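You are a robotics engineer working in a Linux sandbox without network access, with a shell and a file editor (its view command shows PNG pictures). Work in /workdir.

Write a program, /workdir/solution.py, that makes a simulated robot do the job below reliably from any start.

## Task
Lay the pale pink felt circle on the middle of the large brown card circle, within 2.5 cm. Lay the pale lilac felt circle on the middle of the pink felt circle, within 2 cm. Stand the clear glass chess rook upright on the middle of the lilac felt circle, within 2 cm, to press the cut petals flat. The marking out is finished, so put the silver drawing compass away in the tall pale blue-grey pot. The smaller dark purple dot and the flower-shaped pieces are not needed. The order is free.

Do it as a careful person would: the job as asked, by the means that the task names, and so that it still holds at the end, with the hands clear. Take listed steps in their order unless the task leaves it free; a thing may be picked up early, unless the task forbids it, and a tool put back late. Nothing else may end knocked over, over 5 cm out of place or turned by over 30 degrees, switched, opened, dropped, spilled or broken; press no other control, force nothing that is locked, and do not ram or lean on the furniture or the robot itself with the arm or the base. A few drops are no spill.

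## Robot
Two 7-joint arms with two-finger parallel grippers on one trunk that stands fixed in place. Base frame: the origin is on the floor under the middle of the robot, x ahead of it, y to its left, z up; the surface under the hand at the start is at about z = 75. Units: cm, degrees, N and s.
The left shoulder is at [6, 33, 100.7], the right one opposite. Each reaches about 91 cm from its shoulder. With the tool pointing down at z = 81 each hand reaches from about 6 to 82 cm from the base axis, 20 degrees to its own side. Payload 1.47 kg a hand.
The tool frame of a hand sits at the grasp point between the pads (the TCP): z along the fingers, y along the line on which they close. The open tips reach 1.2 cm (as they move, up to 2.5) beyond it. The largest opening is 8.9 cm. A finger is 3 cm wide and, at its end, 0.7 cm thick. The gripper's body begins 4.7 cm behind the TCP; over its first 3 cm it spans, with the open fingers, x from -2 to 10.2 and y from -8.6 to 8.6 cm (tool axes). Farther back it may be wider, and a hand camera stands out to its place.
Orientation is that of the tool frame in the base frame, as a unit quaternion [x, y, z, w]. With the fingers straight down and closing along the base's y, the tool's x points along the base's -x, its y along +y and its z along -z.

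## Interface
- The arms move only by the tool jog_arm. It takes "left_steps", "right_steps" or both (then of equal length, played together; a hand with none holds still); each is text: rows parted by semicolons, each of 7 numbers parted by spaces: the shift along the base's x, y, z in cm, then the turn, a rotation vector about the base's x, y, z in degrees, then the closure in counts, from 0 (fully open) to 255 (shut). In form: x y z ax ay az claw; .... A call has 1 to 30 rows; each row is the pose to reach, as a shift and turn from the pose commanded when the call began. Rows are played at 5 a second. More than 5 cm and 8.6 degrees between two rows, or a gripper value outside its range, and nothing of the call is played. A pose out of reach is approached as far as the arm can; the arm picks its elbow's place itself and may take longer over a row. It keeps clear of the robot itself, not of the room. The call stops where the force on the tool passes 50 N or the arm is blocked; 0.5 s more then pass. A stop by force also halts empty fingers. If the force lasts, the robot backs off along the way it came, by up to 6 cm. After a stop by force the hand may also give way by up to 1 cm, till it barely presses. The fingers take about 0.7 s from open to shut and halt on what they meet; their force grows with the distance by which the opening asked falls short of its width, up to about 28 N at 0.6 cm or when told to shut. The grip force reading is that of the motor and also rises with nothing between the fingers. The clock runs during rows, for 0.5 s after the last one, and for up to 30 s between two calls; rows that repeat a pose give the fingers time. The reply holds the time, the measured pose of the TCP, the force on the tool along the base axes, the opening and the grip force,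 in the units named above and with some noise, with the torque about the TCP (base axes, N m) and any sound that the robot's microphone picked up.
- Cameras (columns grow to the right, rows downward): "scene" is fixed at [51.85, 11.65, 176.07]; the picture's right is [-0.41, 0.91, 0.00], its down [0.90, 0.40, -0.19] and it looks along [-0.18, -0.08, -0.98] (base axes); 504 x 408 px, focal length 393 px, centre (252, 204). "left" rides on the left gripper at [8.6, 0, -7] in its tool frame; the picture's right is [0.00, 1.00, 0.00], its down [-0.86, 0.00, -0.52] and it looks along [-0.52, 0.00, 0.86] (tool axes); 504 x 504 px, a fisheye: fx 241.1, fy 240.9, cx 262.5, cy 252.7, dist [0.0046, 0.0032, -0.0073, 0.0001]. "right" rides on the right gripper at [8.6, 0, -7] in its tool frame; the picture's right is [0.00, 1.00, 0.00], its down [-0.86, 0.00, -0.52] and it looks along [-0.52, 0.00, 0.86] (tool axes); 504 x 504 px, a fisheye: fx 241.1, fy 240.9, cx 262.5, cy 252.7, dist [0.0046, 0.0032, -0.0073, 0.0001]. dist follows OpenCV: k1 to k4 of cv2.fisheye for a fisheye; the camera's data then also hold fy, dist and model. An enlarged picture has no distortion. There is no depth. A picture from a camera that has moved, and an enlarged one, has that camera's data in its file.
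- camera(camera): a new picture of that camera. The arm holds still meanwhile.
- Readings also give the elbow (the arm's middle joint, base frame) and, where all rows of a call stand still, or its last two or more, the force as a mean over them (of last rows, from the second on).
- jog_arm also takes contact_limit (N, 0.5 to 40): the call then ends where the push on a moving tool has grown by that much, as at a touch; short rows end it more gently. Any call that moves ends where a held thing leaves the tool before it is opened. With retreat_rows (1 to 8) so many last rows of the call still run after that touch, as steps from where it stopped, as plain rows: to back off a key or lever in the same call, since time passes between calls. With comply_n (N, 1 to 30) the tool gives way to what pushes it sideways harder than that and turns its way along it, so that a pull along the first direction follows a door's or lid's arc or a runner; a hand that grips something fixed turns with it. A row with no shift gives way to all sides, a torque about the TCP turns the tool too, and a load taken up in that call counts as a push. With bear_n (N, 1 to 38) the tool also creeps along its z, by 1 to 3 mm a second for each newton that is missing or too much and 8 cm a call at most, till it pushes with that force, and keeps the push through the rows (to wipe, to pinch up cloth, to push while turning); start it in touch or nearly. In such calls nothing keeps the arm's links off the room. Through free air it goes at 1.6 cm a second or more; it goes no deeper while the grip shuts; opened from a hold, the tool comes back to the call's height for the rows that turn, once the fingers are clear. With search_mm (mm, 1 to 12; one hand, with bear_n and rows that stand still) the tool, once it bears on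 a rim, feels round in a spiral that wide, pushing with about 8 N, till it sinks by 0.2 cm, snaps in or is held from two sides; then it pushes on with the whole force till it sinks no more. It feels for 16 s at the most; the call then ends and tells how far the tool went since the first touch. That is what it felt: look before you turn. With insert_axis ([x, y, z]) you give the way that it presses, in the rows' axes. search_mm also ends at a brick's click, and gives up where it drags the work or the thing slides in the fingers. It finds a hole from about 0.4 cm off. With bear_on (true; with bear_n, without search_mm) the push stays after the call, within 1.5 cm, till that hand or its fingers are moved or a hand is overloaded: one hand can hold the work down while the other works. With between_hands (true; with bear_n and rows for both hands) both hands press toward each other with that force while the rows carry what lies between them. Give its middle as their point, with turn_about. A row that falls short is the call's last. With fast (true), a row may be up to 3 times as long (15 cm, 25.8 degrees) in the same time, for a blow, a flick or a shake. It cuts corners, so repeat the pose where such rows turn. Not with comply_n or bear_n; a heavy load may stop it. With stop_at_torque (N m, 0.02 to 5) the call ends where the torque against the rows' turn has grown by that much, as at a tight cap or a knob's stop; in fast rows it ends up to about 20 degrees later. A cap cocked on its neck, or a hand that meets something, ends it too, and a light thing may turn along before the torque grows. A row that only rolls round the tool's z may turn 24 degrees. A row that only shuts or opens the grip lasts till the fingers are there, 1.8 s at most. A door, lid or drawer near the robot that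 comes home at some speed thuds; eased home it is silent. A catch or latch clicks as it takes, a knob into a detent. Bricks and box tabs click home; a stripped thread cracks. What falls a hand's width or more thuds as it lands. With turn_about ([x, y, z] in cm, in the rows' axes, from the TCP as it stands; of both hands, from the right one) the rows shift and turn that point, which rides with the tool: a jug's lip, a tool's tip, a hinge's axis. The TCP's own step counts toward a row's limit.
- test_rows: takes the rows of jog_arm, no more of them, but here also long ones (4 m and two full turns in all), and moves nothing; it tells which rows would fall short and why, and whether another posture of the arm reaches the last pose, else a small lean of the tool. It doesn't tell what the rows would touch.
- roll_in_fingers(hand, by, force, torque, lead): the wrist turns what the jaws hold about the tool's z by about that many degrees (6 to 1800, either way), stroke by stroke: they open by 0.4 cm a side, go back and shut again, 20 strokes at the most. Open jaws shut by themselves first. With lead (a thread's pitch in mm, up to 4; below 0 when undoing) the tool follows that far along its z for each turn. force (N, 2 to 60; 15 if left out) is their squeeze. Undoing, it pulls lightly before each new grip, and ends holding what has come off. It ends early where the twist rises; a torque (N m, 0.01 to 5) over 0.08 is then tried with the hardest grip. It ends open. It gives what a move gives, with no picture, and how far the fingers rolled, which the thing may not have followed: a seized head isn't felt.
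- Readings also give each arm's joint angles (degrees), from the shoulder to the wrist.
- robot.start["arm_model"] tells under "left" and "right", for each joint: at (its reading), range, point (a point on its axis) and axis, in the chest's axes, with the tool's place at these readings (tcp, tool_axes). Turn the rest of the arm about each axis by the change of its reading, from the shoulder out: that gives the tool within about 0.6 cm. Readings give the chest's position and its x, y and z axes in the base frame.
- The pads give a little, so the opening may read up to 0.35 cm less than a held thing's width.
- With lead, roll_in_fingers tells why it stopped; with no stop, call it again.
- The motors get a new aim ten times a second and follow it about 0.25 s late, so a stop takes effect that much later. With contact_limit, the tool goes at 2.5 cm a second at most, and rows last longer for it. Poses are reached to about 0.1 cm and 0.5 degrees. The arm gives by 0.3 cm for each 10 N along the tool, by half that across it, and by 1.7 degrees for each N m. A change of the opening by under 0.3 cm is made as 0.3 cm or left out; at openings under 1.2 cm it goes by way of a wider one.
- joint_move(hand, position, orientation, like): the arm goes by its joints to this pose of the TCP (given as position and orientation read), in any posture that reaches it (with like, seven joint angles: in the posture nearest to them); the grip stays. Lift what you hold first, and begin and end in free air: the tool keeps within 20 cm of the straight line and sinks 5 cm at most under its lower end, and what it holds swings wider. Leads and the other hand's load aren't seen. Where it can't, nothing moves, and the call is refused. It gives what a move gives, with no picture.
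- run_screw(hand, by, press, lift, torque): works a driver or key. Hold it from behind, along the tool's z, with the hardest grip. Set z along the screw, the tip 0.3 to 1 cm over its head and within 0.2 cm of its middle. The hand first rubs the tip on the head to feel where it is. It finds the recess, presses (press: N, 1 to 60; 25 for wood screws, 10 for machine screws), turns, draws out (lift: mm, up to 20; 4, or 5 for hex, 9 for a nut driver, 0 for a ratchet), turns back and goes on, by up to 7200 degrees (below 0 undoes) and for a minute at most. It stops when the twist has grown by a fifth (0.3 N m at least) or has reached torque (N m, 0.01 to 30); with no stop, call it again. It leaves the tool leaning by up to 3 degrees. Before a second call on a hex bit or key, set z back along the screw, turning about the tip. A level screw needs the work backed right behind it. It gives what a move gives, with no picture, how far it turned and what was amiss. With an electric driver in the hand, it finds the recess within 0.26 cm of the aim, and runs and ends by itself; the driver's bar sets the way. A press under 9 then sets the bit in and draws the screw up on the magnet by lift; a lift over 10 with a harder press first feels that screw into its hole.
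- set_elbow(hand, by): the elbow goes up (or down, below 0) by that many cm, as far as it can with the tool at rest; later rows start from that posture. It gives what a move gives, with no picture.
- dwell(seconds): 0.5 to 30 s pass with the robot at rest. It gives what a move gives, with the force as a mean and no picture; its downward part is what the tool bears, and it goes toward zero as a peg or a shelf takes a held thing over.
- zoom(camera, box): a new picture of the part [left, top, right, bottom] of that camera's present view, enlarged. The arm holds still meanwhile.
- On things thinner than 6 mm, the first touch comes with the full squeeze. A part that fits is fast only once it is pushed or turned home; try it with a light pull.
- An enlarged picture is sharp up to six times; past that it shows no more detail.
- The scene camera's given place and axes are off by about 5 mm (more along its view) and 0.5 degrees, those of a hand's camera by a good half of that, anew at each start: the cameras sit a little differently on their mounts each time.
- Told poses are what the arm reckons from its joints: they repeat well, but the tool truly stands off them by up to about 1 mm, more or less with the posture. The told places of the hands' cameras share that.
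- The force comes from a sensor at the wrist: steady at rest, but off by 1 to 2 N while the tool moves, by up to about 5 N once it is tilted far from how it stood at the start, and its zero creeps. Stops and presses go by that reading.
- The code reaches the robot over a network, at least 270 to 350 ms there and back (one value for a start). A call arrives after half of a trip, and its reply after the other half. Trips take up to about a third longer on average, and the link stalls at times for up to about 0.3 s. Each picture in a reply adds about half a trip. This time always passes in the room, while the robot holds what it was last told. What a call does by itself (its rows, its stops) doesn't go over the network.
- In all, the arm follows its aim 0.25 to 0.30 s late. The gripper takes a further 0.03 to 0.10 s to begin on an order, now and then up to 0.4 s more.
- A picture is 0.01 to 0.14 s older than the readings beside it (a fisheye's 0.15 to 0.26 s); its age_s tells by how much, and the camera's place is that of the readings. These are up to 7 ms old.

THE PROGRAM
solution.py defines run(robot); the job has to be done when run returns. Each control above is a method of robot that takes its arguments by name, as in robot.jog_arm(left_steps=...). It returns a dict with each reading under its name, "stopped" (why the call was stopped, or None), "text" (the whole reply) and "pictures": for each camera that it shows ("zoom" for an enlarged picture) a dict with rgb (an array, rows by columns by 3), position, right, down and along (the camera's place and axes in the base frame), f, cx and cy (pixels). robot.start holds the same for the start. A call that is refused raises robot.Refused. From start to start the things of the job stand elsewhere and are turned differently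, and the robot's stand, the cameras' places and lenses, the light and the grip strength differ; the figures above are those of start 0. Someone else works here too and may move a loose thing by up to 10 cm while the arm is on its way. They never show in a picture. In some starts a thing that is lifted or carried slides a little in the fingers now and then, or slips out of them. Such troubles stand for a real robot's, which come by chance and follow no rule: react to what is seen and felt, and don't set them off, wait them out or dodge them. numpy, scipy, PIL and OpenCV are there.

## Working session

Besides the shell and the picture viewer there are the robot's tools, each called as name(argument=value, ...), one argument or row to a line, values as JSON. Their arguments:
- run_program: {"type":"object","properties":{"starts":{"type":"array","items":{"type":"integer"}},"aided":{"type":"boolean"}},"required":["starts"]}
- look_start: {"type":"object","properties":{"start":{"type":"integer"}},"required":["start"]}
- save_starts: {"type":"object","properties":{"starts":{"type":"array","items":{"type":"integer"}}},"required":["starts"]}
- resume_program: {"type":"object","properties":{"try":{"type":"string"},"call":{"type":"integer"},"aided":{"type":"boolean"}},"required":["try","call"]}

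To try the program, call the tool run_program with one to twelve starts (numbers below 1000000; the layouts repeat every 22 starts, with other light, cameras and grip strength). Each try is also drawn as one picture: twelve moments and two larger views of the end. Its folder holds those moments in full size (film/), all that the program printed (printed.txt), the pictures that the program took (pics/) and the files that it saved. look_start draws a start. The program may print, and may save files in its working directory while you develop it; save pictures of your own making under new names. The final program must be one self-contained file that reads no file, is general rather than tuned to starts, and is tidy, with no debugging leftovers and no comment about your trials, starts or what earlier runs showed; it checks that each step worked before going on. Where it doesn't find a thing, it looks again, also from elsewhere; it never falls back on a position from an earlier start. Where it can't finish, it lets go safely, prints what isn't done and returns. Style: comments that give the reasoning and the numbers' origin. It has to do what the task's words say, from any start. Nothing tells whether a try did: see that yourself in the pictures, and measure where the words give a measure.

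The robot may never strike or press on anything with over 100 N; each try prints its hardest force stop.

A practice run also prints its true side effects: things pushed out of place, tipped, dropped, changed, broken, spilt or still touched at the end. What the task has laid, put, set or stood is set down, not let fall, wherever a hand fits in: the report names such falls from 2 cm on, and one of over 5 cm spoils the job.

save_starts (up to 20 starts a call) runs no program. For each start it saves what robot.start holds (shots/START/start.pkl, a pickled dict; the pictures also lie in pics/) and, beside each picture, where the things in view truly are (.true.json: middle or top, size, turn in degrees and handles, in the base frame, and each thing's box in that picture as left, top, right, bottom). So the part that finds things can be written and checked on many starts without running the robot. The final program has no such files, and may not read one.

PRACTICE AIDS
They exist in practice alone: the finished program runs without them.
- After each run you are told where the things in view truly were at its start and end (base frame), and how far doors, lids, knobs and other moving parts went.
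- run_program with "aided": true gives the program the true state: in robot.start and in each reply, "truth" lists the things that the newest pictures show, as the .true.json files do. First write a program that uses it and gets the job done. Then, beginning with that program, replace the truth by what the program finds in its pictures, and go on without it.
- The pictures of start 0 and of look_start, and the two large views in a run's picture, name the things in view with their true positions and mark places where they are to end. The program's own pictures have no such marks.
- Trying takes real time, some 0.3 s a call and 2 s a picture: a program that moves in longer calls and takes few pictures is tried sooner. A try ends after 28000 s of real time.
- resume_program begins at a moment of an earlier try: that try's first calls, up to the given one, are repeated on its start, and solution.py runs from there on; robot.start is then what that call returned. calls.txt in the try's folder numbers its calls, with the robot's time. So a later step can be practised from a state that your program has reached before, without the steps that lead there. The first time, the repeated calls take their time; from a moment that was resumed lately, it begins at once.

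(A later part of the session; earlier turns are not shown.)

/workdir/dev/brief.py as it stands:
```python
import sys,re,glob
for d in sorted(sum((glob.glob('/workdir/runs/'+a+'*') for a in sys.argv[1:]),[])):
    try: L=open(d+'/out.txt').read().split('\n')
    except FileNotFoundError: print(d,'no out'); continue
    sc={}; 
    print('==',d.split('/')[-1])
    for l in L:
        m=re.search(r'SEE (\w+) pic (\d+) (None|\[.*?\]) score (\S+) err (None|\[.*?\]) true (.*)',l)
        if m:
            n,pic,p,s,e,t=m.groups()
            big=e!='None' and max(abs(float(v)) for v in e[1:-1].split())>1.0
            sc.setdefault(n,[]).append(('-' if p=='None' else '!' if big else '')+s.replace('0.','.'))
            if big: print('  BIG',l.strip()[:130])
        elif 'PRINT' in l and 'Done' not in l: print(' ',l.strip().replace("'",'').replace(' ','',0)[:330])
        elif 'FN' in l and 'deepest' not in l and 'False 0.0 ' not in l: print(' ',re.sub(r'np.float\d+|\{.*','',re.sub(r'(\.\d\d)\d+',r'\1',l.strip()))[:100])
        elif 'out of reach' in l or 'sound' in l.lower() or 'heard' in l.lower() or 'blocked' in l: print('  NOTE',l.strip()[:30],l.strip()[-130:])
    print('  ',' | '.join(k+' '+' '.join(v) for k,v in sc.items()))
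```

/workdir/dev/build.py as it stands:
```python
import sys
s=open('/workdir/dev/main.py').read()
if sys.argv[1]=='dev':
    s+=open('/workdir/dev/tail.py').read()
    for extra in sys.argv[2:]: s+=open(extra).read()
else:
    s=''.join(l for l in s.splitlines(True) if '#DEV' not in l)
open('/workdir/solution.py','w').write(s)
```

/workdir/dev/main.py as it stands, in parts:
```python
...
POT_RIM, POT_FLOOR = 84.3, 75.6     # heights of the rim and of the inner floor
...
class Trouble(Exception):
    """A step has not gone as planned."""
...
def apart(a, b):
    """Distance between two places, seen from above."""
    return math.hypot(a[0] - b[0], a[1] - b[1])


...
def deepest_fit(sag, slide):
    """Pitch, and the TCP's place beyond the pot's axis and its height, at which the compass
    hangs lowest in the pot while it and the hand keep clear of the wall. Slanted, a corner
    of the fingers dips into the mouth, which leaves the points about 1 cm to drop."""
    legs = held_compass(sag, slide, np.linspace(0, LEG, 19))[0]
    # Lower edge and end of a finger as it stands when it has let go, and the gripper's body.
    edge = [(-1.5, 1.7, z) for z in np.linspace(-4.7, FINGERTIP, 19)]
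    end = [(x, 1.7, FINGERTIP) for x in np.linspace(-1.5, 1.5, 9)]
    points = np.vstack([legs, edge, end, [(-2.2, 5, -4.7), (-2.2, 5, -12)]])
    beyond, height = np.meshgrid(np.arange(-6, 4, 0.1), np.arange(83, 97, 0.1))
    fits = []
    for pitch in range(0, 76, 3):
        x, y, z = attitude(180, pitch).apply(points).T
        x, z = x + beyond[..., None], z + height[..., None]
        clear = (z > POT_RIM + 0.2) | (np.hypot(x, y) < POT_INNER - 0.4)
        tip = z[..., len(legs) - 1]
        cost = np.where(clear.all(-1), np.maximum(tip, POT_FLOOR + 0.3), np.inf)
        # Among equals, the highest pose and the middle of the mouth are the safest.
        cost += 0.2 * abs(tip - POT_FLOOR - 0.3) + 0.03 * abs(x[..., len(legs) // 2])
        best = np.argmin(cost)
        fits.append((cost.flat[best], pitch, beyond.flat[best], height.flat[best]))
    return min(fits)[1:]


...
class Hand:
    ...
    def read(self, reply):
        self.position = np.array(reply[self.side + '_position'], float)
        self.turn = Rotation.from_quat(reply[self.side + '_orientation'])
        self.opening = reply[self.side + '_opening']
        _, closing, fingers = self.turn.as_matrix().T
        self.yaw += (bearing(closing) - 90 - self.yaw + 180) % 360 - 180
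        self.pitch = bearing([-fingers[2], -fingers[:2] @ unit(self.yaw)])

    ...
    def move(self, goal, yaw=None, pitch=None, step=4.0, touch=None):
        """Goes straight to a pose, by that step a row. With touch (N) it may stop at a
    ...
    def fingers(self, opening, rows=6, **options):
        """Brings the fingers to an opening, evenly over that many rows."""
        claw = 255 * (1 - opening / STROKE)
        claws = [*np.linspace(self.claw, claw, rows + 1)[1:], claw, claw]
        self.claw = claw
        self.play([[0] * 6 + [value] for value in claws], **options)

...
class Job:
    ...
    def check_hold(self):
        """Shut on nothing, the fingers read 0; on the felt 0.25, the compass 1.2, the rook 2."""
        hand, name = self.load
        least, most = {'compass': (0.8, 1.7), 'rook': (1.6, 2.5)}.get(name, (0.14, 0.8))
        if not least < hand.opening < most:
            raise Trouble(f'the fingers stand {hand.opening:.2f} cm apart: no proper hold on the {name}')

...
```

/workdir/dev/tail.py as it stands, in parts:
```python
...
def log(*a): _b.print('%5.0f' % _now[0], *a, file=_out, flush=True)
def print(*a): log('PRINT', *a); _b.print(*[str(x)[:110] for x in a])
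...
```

```bash
cd /workdir/dev; python3 - <<'EOF'
s=open('main.py').read()
def rep(a,b,n=1):
    global s
    assert s.count(a)==n,(a,s.count(a))
    s=s.replace(a,b)
rep('''        # Among equals, the highest pose and the middle of the mouth are the safest.
        cost += 0.2 * abs(tip - POT_FLOOR - 0.3) + 0.03 * abs(x[..., len(legs) // 2])
''','''        # Among equals: no lower than needed, and the points toward the near wall,
        # so that the compass comes to lean across the pot.
        cost += 0.2 * abs(tip - POT_FLOOR - 0.3) + 0.3 * abs(x[..., len(legs) - 1] + 1.9)
''')
rep('''        hand, name = self.load
        if hand.opening > 0.14:
''','''        hand, name = self.load
        hand.fingers(0, 1)
        if hand.opening > 0.14:
''')
open('main.py','w').write(s)
EOF
python3 -c "
from main import *
for a in((0,0),(-4.5,0),(4.5,0),(14,.3),(40,0),(80,0),(0,2)): print(a,np.round(deepest_fit(*a),1))"
cat > x3.py <<'EOF'

# dev: lets each thing fall once, half way through its long carry
_carry=Job.carry; _done=set()
def carry(self, goal, yaw=None, pitch=None, step=2.0):
    hand,name=self.load
    if name in DROP and name not in _done and apart(goal,hand.position)>6:
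        _done.add(name)
        hand.move((hand.position+np.array(goal))/2, step=step)
        hand.fingers(hand.opening+1.2,1); hand.move(hand.position+[0,0,4]); hand.fingers(0,1)
        self.places[name]=hand.position[:2]
        log('PRINT dropped',name,hand.position)
        raise Trouble('dev drop')
    return _carry(self,goal,yaw,pitch,step)
Job.carry=carry
DROP=('compass','pink','lilac','rook')
EOF
python3 build.py dev /workdir/dev/x3.py
```

```text
(0, 0) [69.  -0.6 85.6]
(-4.5, 0) [72.  -0.6 85.7]
(4.5, 0) [63.  -0.6 85.6]
(14, 0.3) [57.  -0.7 85.5]
(40, 0) [33.  -0.9 85.9]
(80, 0) [ 0.  -0.2 86.8]
(0, 2) [75.  -1.3 86.5]
```

run_program(
  starts=[5,10,12],
  aided=true,
)

```text
start 5: the program ran to its end; ended at 864 s after 506 calls; force stops 0; side effects: none; picture: runs/018_start5/film.png
truly, at the start (base frame, cm): pink felt circle middle [40.0, -7.5, 75.1], its own corners [[37.9, -5.4, 75.1], [37.9, -9.6, 75.1], [42.1, -9.6, 75.1], [42.1, -5.4, 75.1]], 100% lying open; large card circle middle [59.0, -6.0, 75.0], its own corners [[53.3, -0.3, 75.0], [53.3, -11.7, 75.0], [64.7, -11.7, 75.0], [64.7, -0.3, 75.0]], 100% lying open; lilac felt circle middle [40.0, -14.5, 75.1], its own corners [[37.9, -12.4, 75.1], [37.9, -16.6, 75.1], [42.1, -16.6, 75.1], [42.1, -12.4, 75.1]], 100% lying open; glass chess rook middle [41.8, 16.0, 77.8], turned -115.0 degrees; drawing compass middle [36.7, 2.3, 75.4], turned -90.0 degrees; pencil pot middle [69.0, 26.0, 79.7], turned -90.0 degrees; cutting mat middle [49.6, 30.6, 75.1], turned -90.0 degrees; medium card circle middle [55.5, 24.3, 75.3], its own corners [[53.3, 26.5, 75.3], [53.3, 22.2, 75.3], [57.7, 22.2, 75.3], [57.7, 26.5, 75.3]], 100% lying open; lilac felt sheet middle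 [41.4, 36.4, 75.4], its own corners [[31.8, 47.4, 75.3], [29.7, 25.8, 75.1], [50.6, 23.3, 75.4], [49.8, 49.8, 75.4]], 100% lying open; short pencil middle [54.5, 34.5, 75.7], turned -78.0 degrees; small card circle middle [59.6, 18.9, 75.3], its own corners [[58.2, 20.3, 75.3], [58.2, 17.5, 75.3], [60.9, 17.5, 75.3], [60.9, 20.3, 75.3]], 100% lying open; compass leg middle [33.2, 1.3, 75.3], turned to 48.1 degrees (shut 8.0, open 90.0); wooden stuffing stick middle [63.5, 15.3, 75.9], turned -108.0 degrees; small white felt dot middle [46.5, -8.5, 75.1], its own corners [[45.1, -7.1, 75.1], [45.1, -9.9, 75.1], [47.9, -9.9, 75.1], [47.9, -7.1, 75.1]], 100% lying open; glue gun switch middle [40.0, -38.0, 87.6], slid to 0.0 (shut 0.0, open 1.2); light felt leaf middle [46.5, -17.0, 75.1], its own corners [[45.2, -14.5, 75.1], [45.8, -18.4, 75.1], [47.8, -19.5, 75.1], [47.2, -15.6, 75.1]], 100% lying open
truly, at the end (base frame, cm): pink felt circle middle [57.7, -6.8, 75.4], its own corners [[55.3, -5.1, 75.5], [55.9, -9.2, 75.3], [60.0, -8.5, 75.9], [59.5, -4.5, 75.3]], 100% lying open; large card circle middle [58.8, -6.1, 75.0], its own corners [[53.1, -0.3, 75.0], [53.0, -11.8, 75.0], [64.5, -11.9, 75.0], [64.6, -0.4, 75.0]], 100% lying open; lilac felt circle middle [58.1, -6.3, 75.7], its own corners [[56.0, -4.4, 75.9], [56.1, -8.5, 75.6], [60.3, -8.2, 76.1], [60.1, -4.2, 75.7]], 100% lying open; glass chess rook middle [57.9, -6.3, 78.0], turned -120.0 degrees; drawing compass middle [42.8, 14.9, 75.6], turned -96.0 degrees; pencil pot middle [69.0, 26.0, 79.7], turned -90.0 degrees; glue gun switch middle [40.0, -38.0, 87.6], slid to 0.0 (shut 0.0, open 1.2); glue stick middle [40.0, -44.6, 85.7], slid to 0.0 (shut 0.0, open 6.8); cordless glue gun middle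 [40.0, -35.9, 81.1], turned -90.0 degrees; work light switch middle [40.6, -66.4, 98.4], turned to 14.0 degrees (shut -14.0, open 14.0); lilac felt sheet middle [41.4, 36.4, 75.4], its own corners [[31.8, 47.4, 75.3], [29.7, 25.8, 75.1], [50.6, 23.3, 75.4], [49.8, 49.8, 75.4]], 100% lying open; pink felt sheet middle [42.2, 47.8, 75.4], its own corners [[30.7, 56.0, 75.1], [29.6, 42.8, 75.1], [49.0, 35.4, 75.5], [52.0, 62.1, 75.2]], 100% lying open; pink felt flower middle [33.0, -27.0, 75.1], its own corners [[31.3, -24.7, 75.1], [30.2, -27.9, 75.1], [35.8, -27.9, 75.1], [34.7, -24.7, 75.1]], 100% lying open; small purple felt dot middle [32.0, -21.0, 75.1], its own corners [[30.6, -19.6, 75.1], [30.6, -22.4, 75.1], [33.4, -22.4, 75.1], [33.4, -19.6, 75.1]], 100% lying open; coral felt flower middle [38.8, -21.8, 75.1], its own corners [[37.1, -19.5, 75.1], [36.0, -22.7, 75.1], [41.6, -22.7, 75.1], [40.5, -19.5, 75.1]], 100% lying open; cutting mat middle [49.6, 30.6, 75.1], turned -90.0 degrees
truly, parts that move: compass leg turns from 8 (shut) to 90 (open) degrees: 48.1 at the start, 16.3 to 48.1 on the way, 16.3 at the end; glue gun switch slides from 0 (shut) to 12 (open) mm: 0 at the start, 0 to 0 on the way, 0 at the end; glue stick slides from 0 (shut) to 68 (open) mm: 0 at the start, 0 to 0 on the way, 0 at the end; glue gun trigger slides from 0 (shut) to 12 (open) mm: -0 at the start, -0 to -0 on the way, -0 at the end; needle bar slides from 0 (shut) to 28 (open) mm: 0 at the start, 0 to 0 on the way, 0 at the end; presser foot slides from 0 (shut) to 9 (open) mm: 0 at the start, 0 to 0 on the way, 0 at the end; work light switch turns from -14 (shut) to 14 (open) degrees: 14 at the start, 14 to 14 on the way, 14 at the end
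Trouble: dev drop
Trouble: the compass is nowhere to be seen
Trouble: the compass is nowhere to be seen
Trouble: the compass is nowhere to be seen
Trouble: the compass is nowhere to be seen
Trouble: the compass is nowhere to be seen
Trouble: dev drop
Trouble: dev drop
Trouble: dev drop
Not done: the compass is not in the pot.

start 10: the program ran to its end; ended at 1483 s after 1004 calls; force stops 0; side effects: none; picture: runs/018_start10/film.png
truly, at the start (base frame, cm): pink felt circle middle [40.0, -17.5, 75.1], its own corners [[37.9, -15.4, 75.1], [37.9, -19.6, 75.1], [42.1, -19.6, 75.1], [42.1, -15.4, 75.1]], 100% lying open; large card circle middle [59.0, -16.0, 75.0], its own corners [[53.3, -10.3, 75.0], [53.3, -21.7, 75.0], [64.7, -21.7, 75.0], [64.7, -10.3, 75.0]], 100% lying open; lilac felt circle middle [40.0, -24.5, 75.1], its own corners [[37.9, -22.4, 75.1], [37.9, -26.6, 75.1], [42.1, -26.6, 75.1], [42.1, -22.4, 75.1]], 100% lying open; glass chess rook middle [51.0, 8.3, 77.8], turned -150.0 degrees; drawing compass middle [31.6, -16.7, 75.4], turned -103.0 degrees; pencil pot middle [69.0, 16.0, 79.7], turned -90.0 degrees; compass leg middle [27.9, -17.0, 75.1], turned to 48.1 degrees (shut 8.0, open 90.0); small white felt dot middle [46.5, -18.5, 75.1], its own corners [[45.1, -17.1, 75.1], [45.1, -19.9, 75.1], [47.9, -19.9, 75.1], [47.9, -17.1, 75.1]], 100% lying open; light felt leaf middle [46.5, -27.1, 75.1], its own corners [[45.2, -24.6, 75.1], [45.8, -28.4, 75.1], [47.8, -29.5, 75.1], [47.2, -25.6, 75.1]], 100% lying open; small purple felt dot middle [32.0, -31.0, 75.1], its own corners [[30.6, -29.6, 75.1], [30.6, -32.4, 75.1], [33.4, -32.4, 75.1], [33.4, -29.6, 75.1]], 100% lying open; coral felt flower middle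 [38.8, -31.8, 75.1], its own corners [[37.1, -29.5, 75.1], [36.0, -32.7, 75.1], [41.6, -32.7, 75.1], [40.5, -29.5, 75.1]], 100% lying open; cutting mat middle [49.6, 20.6, 75.1], turned -90.0 degrees; lilac felt sheet middle [41.4, 26.4, 75.4], its own corners [[31.8, 37.4, 75.3], [29.7, 15.8, 75.1], [50.6, 13.3, 75.4], [49.8, 39.8, 75.4]], 100% lying open; medium card circle middle [55.5, 14.3, 75.3], its own corners [[53.3, 16.5, 75.3], [53.3, 12.2, 75.3], [57.7, 12.2, 75.3], [57.7, 16.5, 75.3]], 100% lying open; glue gun switch middle [40.0, -48.0, 87.6], slid to 0.0 (shut 0.0, open 1.2); dark felt leaf middle [51.2, -31.6, 75.1], its own corners [[48.5, -30.2, 75.1], [49.6, -32.3, 75.1], [53.5, -32.8, 75.1], [52.4, -30.7, 75.1]], 100% lying open
truly, at the end (base frame, cm): pink felt circle middle [58.8, -17.3, 75.5], its own corners [[56.6, -15.5, 75.3], [56.8, -19.4, 75.4], [61.0, -19.2, 75.5], [60.8, -15.1, 75.4]], 100% lying open; large card circle middle [59.3, -17.4, 75.0], its own corners [[53.5, -11.7, 75.0], [53.6, -23.2, 75.0], [65.1, -23.1, 75.0], [65.0, -11.7, 75.0]], 100% lying open; lilac felt circle middle [59.1, -17.1, 75.9], its own corners [[56.8, -15.8, 75.5], [57.2, -19.0, 75.9], [61.4, -18.5, 75.8], [60.9, -15.0, 75.6]], 93% lying open; glass chess rook middle [51.9, -7.4, 77.5], turned -149.0 degrees; drawing compass middle [45.9, -1.2, 75.5], turned -100.0 degrees; pencil pot middle [69.0, 16.0, 79.7], turned -90.0 degrees; glue gun switch middle [40.0, -48.0, 87.6], slid to 0.0 (shut 0.0, open 1.2); glue stick middle [40.0, -54.6, 85.7], slid to 0.0 (shut 0.0, open 6.8); cordless glue gun middle [40.0, -45.9, 81.1], turned -90.0 degrees; pink felt flower middle [33.0, -37.0, 75.1], its own corners [[31.3, -34.7, 75.1], [30.2, -37.9, 75.1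], [35.8, -37.9, 75.1], [34.7, -34.7, 75.1]], 100% lying open; small purple felt dot middle [32.0, -31.0, 75.1], its own corners [[30.6, -29.6, 75.1], [30.6, -32.4, 75.1], [33.4, -32.4, 75.1], [33.4, -29.6, 75.1]], 100% lying open; pink felt sheet middle [42.2, 37.8, 75.4], its own corners [[30.8, 46.0, 75.1], [29.6, 32.8, 75.1], [49.0, 25.4, 75.5], [52.0, 52.1, 75.2]], 100% lying open; coral felt flower middle [38.8, -31.8, 75.1], its own corners [[37.1, -29.5, 75.1], [36.0, -32.7, 75.1], [41.6, -32.7, 75.1], [40.5, -29.5, 75.1]], 100% lying open; lilac felt sheet middle [41.4, 26.4, 75.4], its own corners [[31.8, 37.4, 75.3], [29.7, 15.8, 75.1], [50.6, 13.3, 75.4], [49.8, 39.8, 75.4]], 100% lying open; light felt leaf middle [46.5, -27.1, 75.1], its own corners [[45.2, -24.6, 75.1], [45.8, -28.4, 75.1], [47.9, -29.5, 75.1], [47.2, -25.6, 75.1]], 100% lying open; dark felt leaf middle [51.2, -31.6, 75.1], its own corners [[48.5, -30.2, 75.1], [49.6, -32.3, 75.1], [53.5, -32.8, 75.1], [52.4, -30.7, 75.1]], 100% lying open
truly, parts that move: compass leg turns from 8 (shut) to 90 (open) degrees: 48.1 at the start, 14.3 to 48.1 on the way, 14.3 at the end; glue gun switch slides from 0 (shut) to 12 (open) mm: 0 at the start, 0 to 0 on the way, 0 at the end; doll leg turns from -12 (shut) to 85 (open) degrees: -0 at the start, -0 to -0 on the way, -0 at the end; glue gun trigger slides from 0 (shut) to 12 (open) mm: -0 at the start, -0 to -0 on the way, -0 at the end; glue stick slides from 0 (shut) to 68 (open) mm: 0 at the start, 0 to 0 on the way, 0 at the end; presser foot slides from 0 (shut) to 9 (open) mm: 0 at the start, 0 to 0 on the way, 0 at the end; needle bar slides from 0 (shut) to 28 (open) mm: 0 at the start, 0 to 0 on the way, 0 at the end; presser foot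 lever turns from 0 (shut) to 60 (open) degrees: 0 at the start, 0 to 0 on the way, 0 at the end
Trouble: dev drop
Trouble: the left hand cannot reach [82. 24. 91.]
Trouble: the left hand cannot reach [82. 24. 91.]
Trouble: the left hand cannot reach [82. 23. 91.]
Trouble: the left hand cannot reach [82. 23. 91.]
Trouble: the left hand cannot reach [82. 24. 91.]
Trouble: dev drop
Trouble: dev drop
Trouble: the rook is nowhere to be seen
Trouble: dev drop
Trouble: the rook is nowhere to be seen
Trouble: the rook is nowhere to be seen
Trouble: the rook is nowhere to be seen
Trouble: the rook is nowhere to be seen
Trouble: the rook is nowhere to be seen
Trouble: the rook is nowhere to be seen
Trouble: the rook is nowhere to be seen
Trouble: the rook is nowhere to be seen
Not done: the compass is not in the pot.
Not done: the felt circles and the rook do not all lie on the middle of the card.

start 12: the program ran to its end; ended at 843 s after 505 calls; force stops 0; side effects: none; picture: runs/018_start12/film.png
truly, at the start (base frame, cm): pink felt circle middle [40.0, -17.5, 75.1], its own corners [[37.9, -15.4, 75.1], [37.9, -19.6, 75.1], [42.1, -19.6, 75.1], [42.1, -15.4, 75.1]], 100% lying open; large card circle middle [59.0, -16.0, 75.0], its own corners [[53.3, -10.3, 75.0], [53.3, -21.7, 75.0], [64.7, -21.7, 75.0], [64.7, -10.3, 75.0]], 100% lying open; lilac felt circle middle [40.0, -24.5, 75.1], its own corners [[37.9, -22.4, 75.1], [37.9, -26.6, 75.1], [42.1, -26.6, 75.1], [42.1, -22.4, 75.1]], 100% lying open; glass chess rook middle [49.3, 8.4, 77.8], turned -166.0 degrees; drawing compass middle [31.4, -13.1, 75.4], turned 105.0 degrees; pencil pot middle [69.0, 16.0, 79.7], turned -90.0 degrees; cutting mat middle [49.6, 20.6, 75.1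], turned -90.0 degrees; medium card circle middle [55.5, 14.3, 75.3], its own corners [[53.3, 16.5, 75.3], [53.3, 12.2, 75.3], [57.7, 12.2, 75.3], [57.7, 16.5, 75.3]], 100% lying open; lilac felt sheet middle [41.4, 26.4, 75.4], its own corners [[31.8, 37.4, 75.3], [29.7, 15.8, 75.1], [50.6, 13.3, 75.4], [49.8, 39.8, 75.4]], 100% lying open; short pencil middle [54.5, 24.5, 75.7], turned -78.0 degrees; small card circle middle [59.6, 8.9, 75.3], its own corners [[58.2, 10.3, 75.3], [58.2, 7.5, 75.3], [60.9, 7.5, 75.3], [60.9, 10.3, 75.3]], 100% lying open; compass leg middle [34.5, -11.2, 75.3], turned to 48.1 degrees (shut 8.0, open 90.0); wooden stuffing stick middle [63.5, 5.3, 75.9], turned -108.0 degrees; small white felt dot middle [46.5, -18.5, 75.1], its own corners [[45.1, -17.1, 75.1], [45.1, -19.9, 75.1], [47.9, -19.9, 75.1], [47.9, -17.1, 75.1]], 100% lying open; small purple felt dot middle [32.0, -31.0, 75.1], its own corners [[30.6, -29.6, 75.1], [30.6, -32.4, 75.1], [33.4, -32.4, 75.1], [33.4, -29.6, 75.1]], 100% lying open; glue gun switch middle [40.0, -48.0, 87.6], slid to 0.0 (shut 0.0, open 1.2)
truly, at the end (base frame, cm): pink felt circle middle [40.7, -25.4, 75.5], its own corners [[38.3, -24.0, 75.2], [39.0, -27.6, 75.4], [43.1, -26.7, 75.3], [42.4, -23.2, 75.1]], 99% lying open; large card circle middle [59.4, -18.4, 75.0], its own corners [[52.6, -14.0, 75.0], [55.0, -25.2, 75.0], [66.2, -22.9, 75.0], [63.8, -11.7, 75.0]], 100% lying open; lilac felt circle middle [40.5, -24.8, 76.1], its own corners [[38.3, -23.8, 75.5], [38.4, -26.3, 76.5], [42.6, -26.3, 76.7], [42.5, -23.0, 75.6]], 81% lying open; glass chess rook middle [49.3, 8.4, 77.8], turned -166.0 degrees; drawing compass middle [72.1, 15.9, 80.8], turned 170.0 degrees; pencil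 pot middle [69.0, 16.0, 79.7], turned -90.0 degrees; glue gun switch middle [40.0, -48.0, 87.6], slid to 0.0 (shut 0.0, open 1.2); glue stick middle [40.0, -54.6, 85.7], slid to 0.0 (shut 0.0, open 6.8); cordless glue gun middle [40.0, -45.9, 81.1], turned -90.0 degrees; pink felt flower middle [33.0, -37.0, 75.1], its own corners [[31.3, -34.7, 75.1], [30.2, -37.9, 75.1], [35.8, -37.9, 75.1], [34.7, -34.7, 75.1]], 100% lying open; small purple felt dot middle [32.0, -31.0, 75.1], its own corners [[30.6, -29.6, 75.1], [30.6, -32.4, 75.1], [33.4, -32.4, 75.1], [33.4, -29.6, 75.1]], 100% lying open; pink felt sheet middle [42.2, 37.8, 75.4], its own corners [[30.7, 46.0, 75.1], [29.6, 32.8, 75.1], [49.0, 25.4, 75.5], [52.0, 52.1, 75.2]], 100% lying open; coral felt flower middle [38.8, -31.8, 75.1], its own corners [[37.1, -29.5, 75.1], [36.0, -32.7, 75.1], [41.6, -32.7, 75.1], [40.5, -29.5, 75.1]], 100% lying open; lilac felt sheet middle [41.4, 26.4, 75.4], its own corners [[31.8, 37.4, 75.3], [29.7, 15.8, 75.1], [50.6, 13.3, 75.4], [49.8, 39.8, 75.4]], 100% lying open; small white felt dot middle [41.8, -26.0, 75.3], its own corners [[40.1, -25.2, 75.2], [40.7, -27.6, 75.2], [43.5, -26.9, 75.2], [42.8, -24.5, 75.5]], 100% lying open; light felt leaf middle [46.5, -27.0, 75.1], its own corners [[45.2, -24.5, 75.1], [45.8, -28.4, 75.1], [47.8, -29.5, 75.1], [47.2, -25.6, 75.1]], 100% lying open
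truly, parts that move: compass leg turns from 8 (shut) to 90 (open) degrees: 48.1 at the start, 12.3 to 48.1 on the way, 12.3 at the end; glue gun switch slides from 0 (shut) to 12 (open) mm: 0 at the start, 0 to 0 on the way, 0 at the end; glue gun trigger slides from 0 (shut) to 12 (open) mm: -0 at the start, -0 to -0 on the way, -0 at the end; glue stick slides from 0 (shut) to 68 (open) mm: 0 at the start, 0 to 0 on the way, 0 at the end; needle bar slides from 0 (shut) to 28 (open) mm: 0 at the start, 0 to 0 on the way, 0 at the end; presser foot slides from 0 (shut) to 9 (open) mm: 0 at the start, 0 to 0 on the way, 0 at the end; presser foot lever turns from 0 (shut) to 60 (open) degrees: 0 at the start, 0 to 0 on the way, 0 at the end; doll leg turns from -12 (shut) to 85 (open) degrees: -0 at the start, -0 to -0 on the way, -0 at the end
Trouble: dev drop
Trouble: dev drop
Trouble: dev drop
Trouble: the pink is nowhere to be seen
Trouble: the pink is nowhere to be seen
Trouble: the pink is nowhere to be seen
Trouble: the pink is nowhere to be seen
Trouble: the pink is nowhere to be seen
Trouble: the pink is nowhere to be seen
Trouble: the pink is nowhere to be seen
Trouble: the pink is nowhere to be seen
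Trouble: the pink is nowhere to be seen
Not done: the felt circles and the rook do not all lie on the middle of the card.
```

```bash
cd /workdir; ls; ls dev runs | head -100; wc -l dev/main.py; python3 dev/brief.py 018 | head -150
```

```text
dev
pics
runs
shots
solution.py
start0
view
dev:
aided1.py
brief.py
build.py
common.py
final_v1.py
lib0.py
main.py
mont.py
moves.py
p0.py
t1.py
t10.py
t11.py
t2.py
t3.py
t4.py
t5.py
t6.py
t7.py
t8.py
t9.py
tail.py
vision.py
x1.py
x2.py
x3.py

runs:
003_start0
004_start0
005_start0
006_start0
007_start0
008_start0
009_start0
010_start20
010_start3
010_start8
011_start1
011_start14
011_start17
011_start7
011_start9
012_start14
012_start2
013_start20
013_start21
013_start4
013_start7
015_start1009
015_start1017
016_start1005
016_start1009
016_start1017
016_start7
017_start1017
018_start10
018_start12
018_start5
864 dev/main.py
== 018_start10
  NOTE 122    #64 l [44.9 -0.4 91. ]  122    #64 l [44.9 -0.4 91. ] o 2.44 F [-0.1, 0.2, 0.3] J [-6.1, 56.1, -26.8] ez 128.3   ['heard: thud']
  125 PRINT dropped compass [44.9  -0.45 94.94]
  125 PRINT Trouble: dev drop
  BIG 0 SEE compass pic 98 [65.8   8.25 81.5 ] score 0.58 err [20.51 12.9 ] true [45.3 -4.6]
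  BIG 0 SEE compass pic 105 [65.8   8.25 81.5 ] score 0.57 err [20.51 12.9 ] true [45.3 -4.6]
  BIG 0 SEE compass pic 121 [81.65 24.   90.  ] score 0.60 err [36.36 28.65] true [45.3 -4.6]
  NOTE 216    #123 l [79.9 24.4 92.7] ['left hand out of reach, approached as far as the arm can: row 8 (row 8: the arm is stretched; short by 0.3 cm and 4.0 degrees)']
  216 PRINT Trouble: the left hand cannot reach [82. 24. 91.]
  BIG 0 SEE compass pic 130 [81.8  24.75 90.  ] score 0.57 err [36.51 29.4 ] true [45.3 -4.6]
  NOTE 229    #132 l [79.8 24.3 92.7] ['left hand out of reach, approached as far as the arm can: row 8 (row 8: the arm is stretched; short by 0.3 cm and 4.0 degrees)']
  229 PRINT Trouble: the left hand cannot reach [82. 24. 91.]
  BIG 0 SEE compass pic 139 [81.7 23.9 90. ] score 0.58 err [36.41 28.55] true [45.3 -4.6]
  NOTE 242    #141 l [79.9 24.3 92.7] ['left hand out of reach, approached as far as the arm can: row 8 (row 8: the arm is stretched; short by 0.3 cm and 5.0 degrees)']
  242 PRINT Trouble: the left hand cannot reach [82. 23. 91.]
  BIG 0 SEE compass pic 148 [81.7 23.9 90. ] score 0.59 err [36.41 28.55] true [45.3 -4.6]
  NOTE 255    #150 l [79.8 23.8 92.7] ['left hand out of reach, approached as far as the arm can: row 8 (row 8: the arm is stretched; short by 0.3 cm and 5.0 degrees)']
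  255 PRINT Trouble: the left hand cannot reach [82. 23. 91.]
  BIG 0 SEE compass pic 157 [81.75 24.75 90.  ] score 0.58 err [36.46 29.4 ] true [45.3 -4.6]
  NOTE 268    #159 l [79.7 24.3 92.6] ['left hand out of reach, approached as far as the arm can: row 8 (row 8: the arm is stretched; short by 0.4 cm and 4.0 degrees)']
  268 PRINT Trouble: the left hand cannot reach [82. 24. 91.]
  311 PRINT dropped pink [ 45.53 -18.1   85.07]
  311 PRINT Trouble: dev drop
  413 PRINT dropped lilac [ 45.36 -21.84  85.14]
  413 PRINT Trouble: dev drop
  0 PRINT Trouble: the rook is nowhere to be seen
  574 PRINT dropped rook [51.94 -7.49 86.59]
  574 PRINT Trouble: dev drop
  BIG 0 SEE rook pic 393 [ 74.29 -12.18] score 0.37 err [22.39 -4.78] true [51.9 -7.4]
  BIG 0 SEE rook pic 400 [ 74.31 -12.14] score 0.37 err [22.41 -4.74] true [51.9 -7.4]
  0 PRINT Trouble: the rook is nowhere to be seen
  0 PRINT Trouble: the rook is nowhere to be seen
  0 PRINT Trouble: the rook is nowhere to be seen
  BIG 0 SEE rook pic 641 [ 74.32 -12.15] score 0.37 err [22.42 -4.75] true [51.9 -7.4]
  BIG 0 SEE rook pic 648 [ 74.32 -12.16] score 0.37 err [22.42 -4.76] true [51.9 -7.4]
  0 PRINT Trouble: the rook is nowhere to be seen
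  0 PRINT Trouble: the rook is nowhere to be seen
  0 PRINT Trouble: the rook is nowhere to be seen
  BIG 0 SEE rook pic 897 [ 74.32 -12.17] score 0.36 err [22.42 -4.77] true [51.9 -7.4]
  BIG 0 SEE rook pic 904 [ 74.32 -12.14] score 0.38 err [22.42 -4.74] true [51.9 -7.4]
  0 PRINT Trouble: the rook is nowhere to be seen
  0 PRINT Trouble: the rook is nowhere to be seen
  1482 PRINT Not done: the compass is not in the pot.
  1482 PRINT Not done: the felt circles and the rook do not all lie on the middle of the card.
   pink .93 .92 .93 .89 .87 .86 .92 .92 .92 -.00 .78 .80 .79 .96 .96 .96 -.20 -.20 -.19 -.19 -.19 -.20 -.19 -.19 -.19 -.19 -.20 | pot .78 .79 .81 .80 .81 .80 .80 | compass -.11 -.31 -.44 -.48 -.37 -.50 -.22 .62 .66 .66 -.50 -.47 -.49 -.49 -.52 -.23 -.29 -.44 !.58 -.55 !.57 -.52 -.42 -.30 -.44 !.60 !.57 !.58 !.59 !.58 | card .82 .83 .68 .81 .80 .82 .81 .82 .82 .82 .82 .82 .81 .83 .81 .82 | lilac .90 .90 .90 .68 .70 .69 .83 .84 .83 .85 .84 .85 .83 .84 .84 .85 .84 | rook -.23 -.34 -.17 -.33 -.12 -.11 -.13 -.27 -.19 -.17 -.13 -.13 -.16 -.21 .40 .49 .45 -.26 .50 .46 -.35 .48 .44 -.33 .49 .45 -.32 .50 .47 -.34 -.20 -.20 !.37 -.14 !.37 -.16 -.20 -.16 -.23 -.25 -.19 -.14 -.22 -.13 -.28 -.17 -.16 .40 .44 -.31 -.35 -.27 -.21 .37 .44 -.32 -.35 -.10 -.16 -.13 -.13 -.17 -.12 -.13 -.25 .48 .45 -.33 .52 .44 -.33 .40 .42 -.32 .40 .43 -.34 -.32 -.12 -.29 -.16 -.16 -.19 -.20 -.30 -.17 -.19 -.18 -.15 -.27 .49 .45 -.33 .48 .44 -.32 .48 .47 -.35 .48 .46 -.36 -.22 -.18 !.37 -.14 !.37 -.14 -.21 -.17 -.24 -.24 -.21 -.21 -.13 -.13 -.28 -.16 -.15 .37 .44 -.33 -.34 -.28 -.20 .39 .42 -.33 .39 .44 -.31 -.11 -.16 -.13 -.12 -.18 -.13 -.12 -.25 .49 .45 -.34 .48 .43 -.32 .40 .42 -.36 .43 .42 -.33 -.30 -.11 -.29 -.17 -.16 -.19 -.19 -.29 -.17 -.20 -.19 -.14 -.26 .52 .45 -.34 .54 .45 -.33 .49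 .40 -.31 .49 .46 -.34 -.21 -.18 !.36 -.15 !.38 -.15 -.19 -.15 -.23 -.23 -.20 -.22 -.13 -.14 -.28 -.17 -.16 .39 .46 -.33 .39 .43 -.32 -.29 -.20 -.36 -.12 -.16 -.13 -.12 -.18 -.12 -.12 -.25
== 018_start12
  NOTE 100    #48 l [45.3  4.2 91.1]  100    #48 l [45.3  4.2 91.1] o 2.44 F [0.1, -0.1, 0.2] J [-17.7, 56.9, -175.4] ez 128.3   ['heard: thud']
  103 PRINT dropped compass [45.26  4.12 94.98]
  103 PRINT Trouble: dev drop
  0 FN see_held_compass ((-1.5), (0.75)) ((0.98), (0.30)) 
  0 FN pot_is_filled True 0.04 
  229 PRINT dropped pink [ 45.4  -17.96  85.16]
  229 PRINT Trouble: dev drop
  323 PRINT dropped lilac [ 45.35 -21.76  85.14]
  323 PRINT Trouble: dev drop
  0 PRINT Trouble: the pink is nowhere to be seen
  0 PRINT Trouble: the pink is nowhere to be seen
  0 PRINT Trouble: the pink is nowhere to be seen
  0 PRINT Trouble: the pink is nowhere to be seen
  0 PRINT Trouble: the pink is nowhere to be seen
  0 PRINT Trouble: the pink is nowhere to be seen
  0 PRINT Trouble: the pink is nowhere to be seen
  0 PRINT Trouble: the pink is nowhere to be seen
  0 PRINT Trouble: the pink is nowhere to be seen
  843 PRINT Not done: the felt circles and the rook do not all lie on the middle of the card.
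   pink .88 .89 .89 .89 .96 .96 .96 .88 .89 .87 -.00 .71 .72 .69 .91 .90 .85 -.26 -.00 -.00 -.00 -.27 -.02 -.00 -.08 -.19 -.25 -.27 -.00 -.01 -.05 -.00 -.05 -.00 -.00 -.08 -.01 -.00 -.07 -.27 -.25 -.00 -.01 -.17 -.05 -.00 -.06 -.00 -.00 -.00 -.00 -.00 -.27 -.24 -.00 -.02 -.01 -.00 -.05 -.03 -.02 -.05 -.00 -.00 -.00 -.27 -.00 -.00 -.20 -.20 -.26 -.27 -.00 -.01 -.05 -.00 -.06 -.00 -.00 -.08 -.00 -.00 -.08 -.26 -.39 -.00 -.01 -.17 -.05 -.00 -.05 -.00 -.00 -.00 -.00 -.00 -.27 -.26 -.00 -.02 -.01 -.00 -.05 -.03 -.02 -.06 -.00 -.00 -.01 -.27 -.00 -.00 -.00 -.22 -.25 -.26 -.00 -.01 -.05 -.00 -.05 -.00 -.00 -.08 -.00 -.00 -.09 -.26 -.31 -.00 -.01 -.18 -.05 -.00 -.05 -.00 -.00 -.00 -.00 -.00 -.27 -.23 -.00 -.02 -.01 -.00 -.05 -.03 -.02 -.05 -.00 | pot .79 .80 .82 .74 .72 | compass .83 .81 .81 .78 .72 .71 | card .86 .92 .85 .77 .85 .89 .82 .84 .88 .86 .86 .86 .86 .86 .86 .86 .86 .86 .85 | lilac .84 .85 .85 .63 .64 .64 .80 .81 .79 .78
== 018_start5
  NOTE 94    #43 l [47.8 13.3 91. ] o 94    #43 l [47.8 13.3 91. ] o 2.43 F [0.0, 0.0, 0.1] J [1.6, 53.7, -36.0] ez 129.7   ['heard: thud']
  97 PRINT dropped compass [47.83 13.26 95.06]
  97 PRINT Trouble: dev drop
  0 PRINT Trouble: the compass is nowhere to be seen
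  BIG 0 SEE compass pic 117 [66.   18.25 81.5 ] score 0.58 err [23.57  6.83] true [42.4 11.4]
  BIG 0 SEE compass pic 121 [66.  18.3 81.5] score 0.58 err [23.57  6.88] true [42.4 11.4]
  BIG 0 SEE compass pic 128 [66.  18.2 81.5] score 0.58 err [23.57  6.78] true [42.4 11.4]
  BIG 0 SEE compass pic 132 [66.   18.15 81.5 ] score 0.56 err [23.57  6.73] true [42.4 11.4]
  0 PRINT Trouble: the compass is nowhere to be seen
  BIG 0 SEE compass pic 167 [66.15 18.95 81.5 ] score 0.56 err [23.72  7.53] true [42.4 11.4]
  BIG 0 SEE compass pic 174 [66.15 18.95 81.5 ] score 0.57 err [23.72  7.53] true [42.4 11.4]
  0 PRINT Trouble: the compass is nowhere to be seen
  0 PRINT Trouble: the compass is nowhere to be seen
  BIG 0 SEE compass pic 270 [66.05 18.5  81.5 ] score 0.57 err [23.62  7.08] true [42.4 11.4]
  BIG 0 SEE compass pic 280 [66.  18.2 81.5] score 0.58 err [23.57  6.78] true [42.4 11.4]
  BIG 0 SEE compass pic 284 [66.   18.25 81.5 ] score 0.57 err [23.57  6.83] true [42.4 11.4]
  BIG 0 SEE compass pic 291 [66.   18.25 81.5 ] score 0.59 err [23.57  6.83] true [42.4 11.4]
  BIG 0 SEE compass pic 295 [66.  18.3 81.5] score 0.57 err [23.57  6.88] true [42.4 11.4]
  0 PRINT Trouble: the compass is nowhere to be seen
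  603 PRINT dropped pink [45.39 -8.65 85.21]
  603 PRINT Trouble: dev drop
  701 PRINT dropped lilac [ 44.91 -12.51  85.24]
  701 PRINT Trouble: dev drop
  794 PRINT dropped rook [47.05  1.36 86.6 ]
  794 PRINT Trouble: dev drop
  864 PRINT Not done: the compass is not in the pot.
   pink .92 .93 .94 .90 .86 .88 .93 .94 .95 -.00 .80 .82 .81 .97 .97 .98 -.08 -.08 -.14 | pot .81 .80 .83 .82 .81 .83 .81 | compass .76 .77 .73 -.40 -.39 -.49 -.53 -.42 -.29 -.49 -.37 -.33 -.36 -.50 -.15 -.18 -.34 -.39 -.51 -.39 -.49 -.52 -.31 !.58 !.58 -.49 !.58 !.56 -.53 -.25 -.52 -.38 -.27 -.33 -.42 -.53 -.50 !.56 -.54 !.57 -.51 -.47 -.49 -.28 -.35 -.53 -.40 -.20 -.27 -.38 -.22 -.36 -.38 -.55 -.50 -.52 -.36 -.35 -.49 -.40 -.36 -.23 -.42 -.30 -.32 -.14 -.34 -.53 !.57 -.52 -.55 !.58 !.57 -.51 !.59 !.57 -.52 -.48 -.51 -.41 -.26 -.31 -.51 -.41 -.26 -.28 -.35 | card .87 .87 .71 .87 .86 .87 .87 .88 | lilac .89 .91 .93 .76 .80 .82 .95 .96 .98 .96 | rook -.14 .60 .53 .42 -.21 .63 .53 -.04 .43 .52 .50 .83
```

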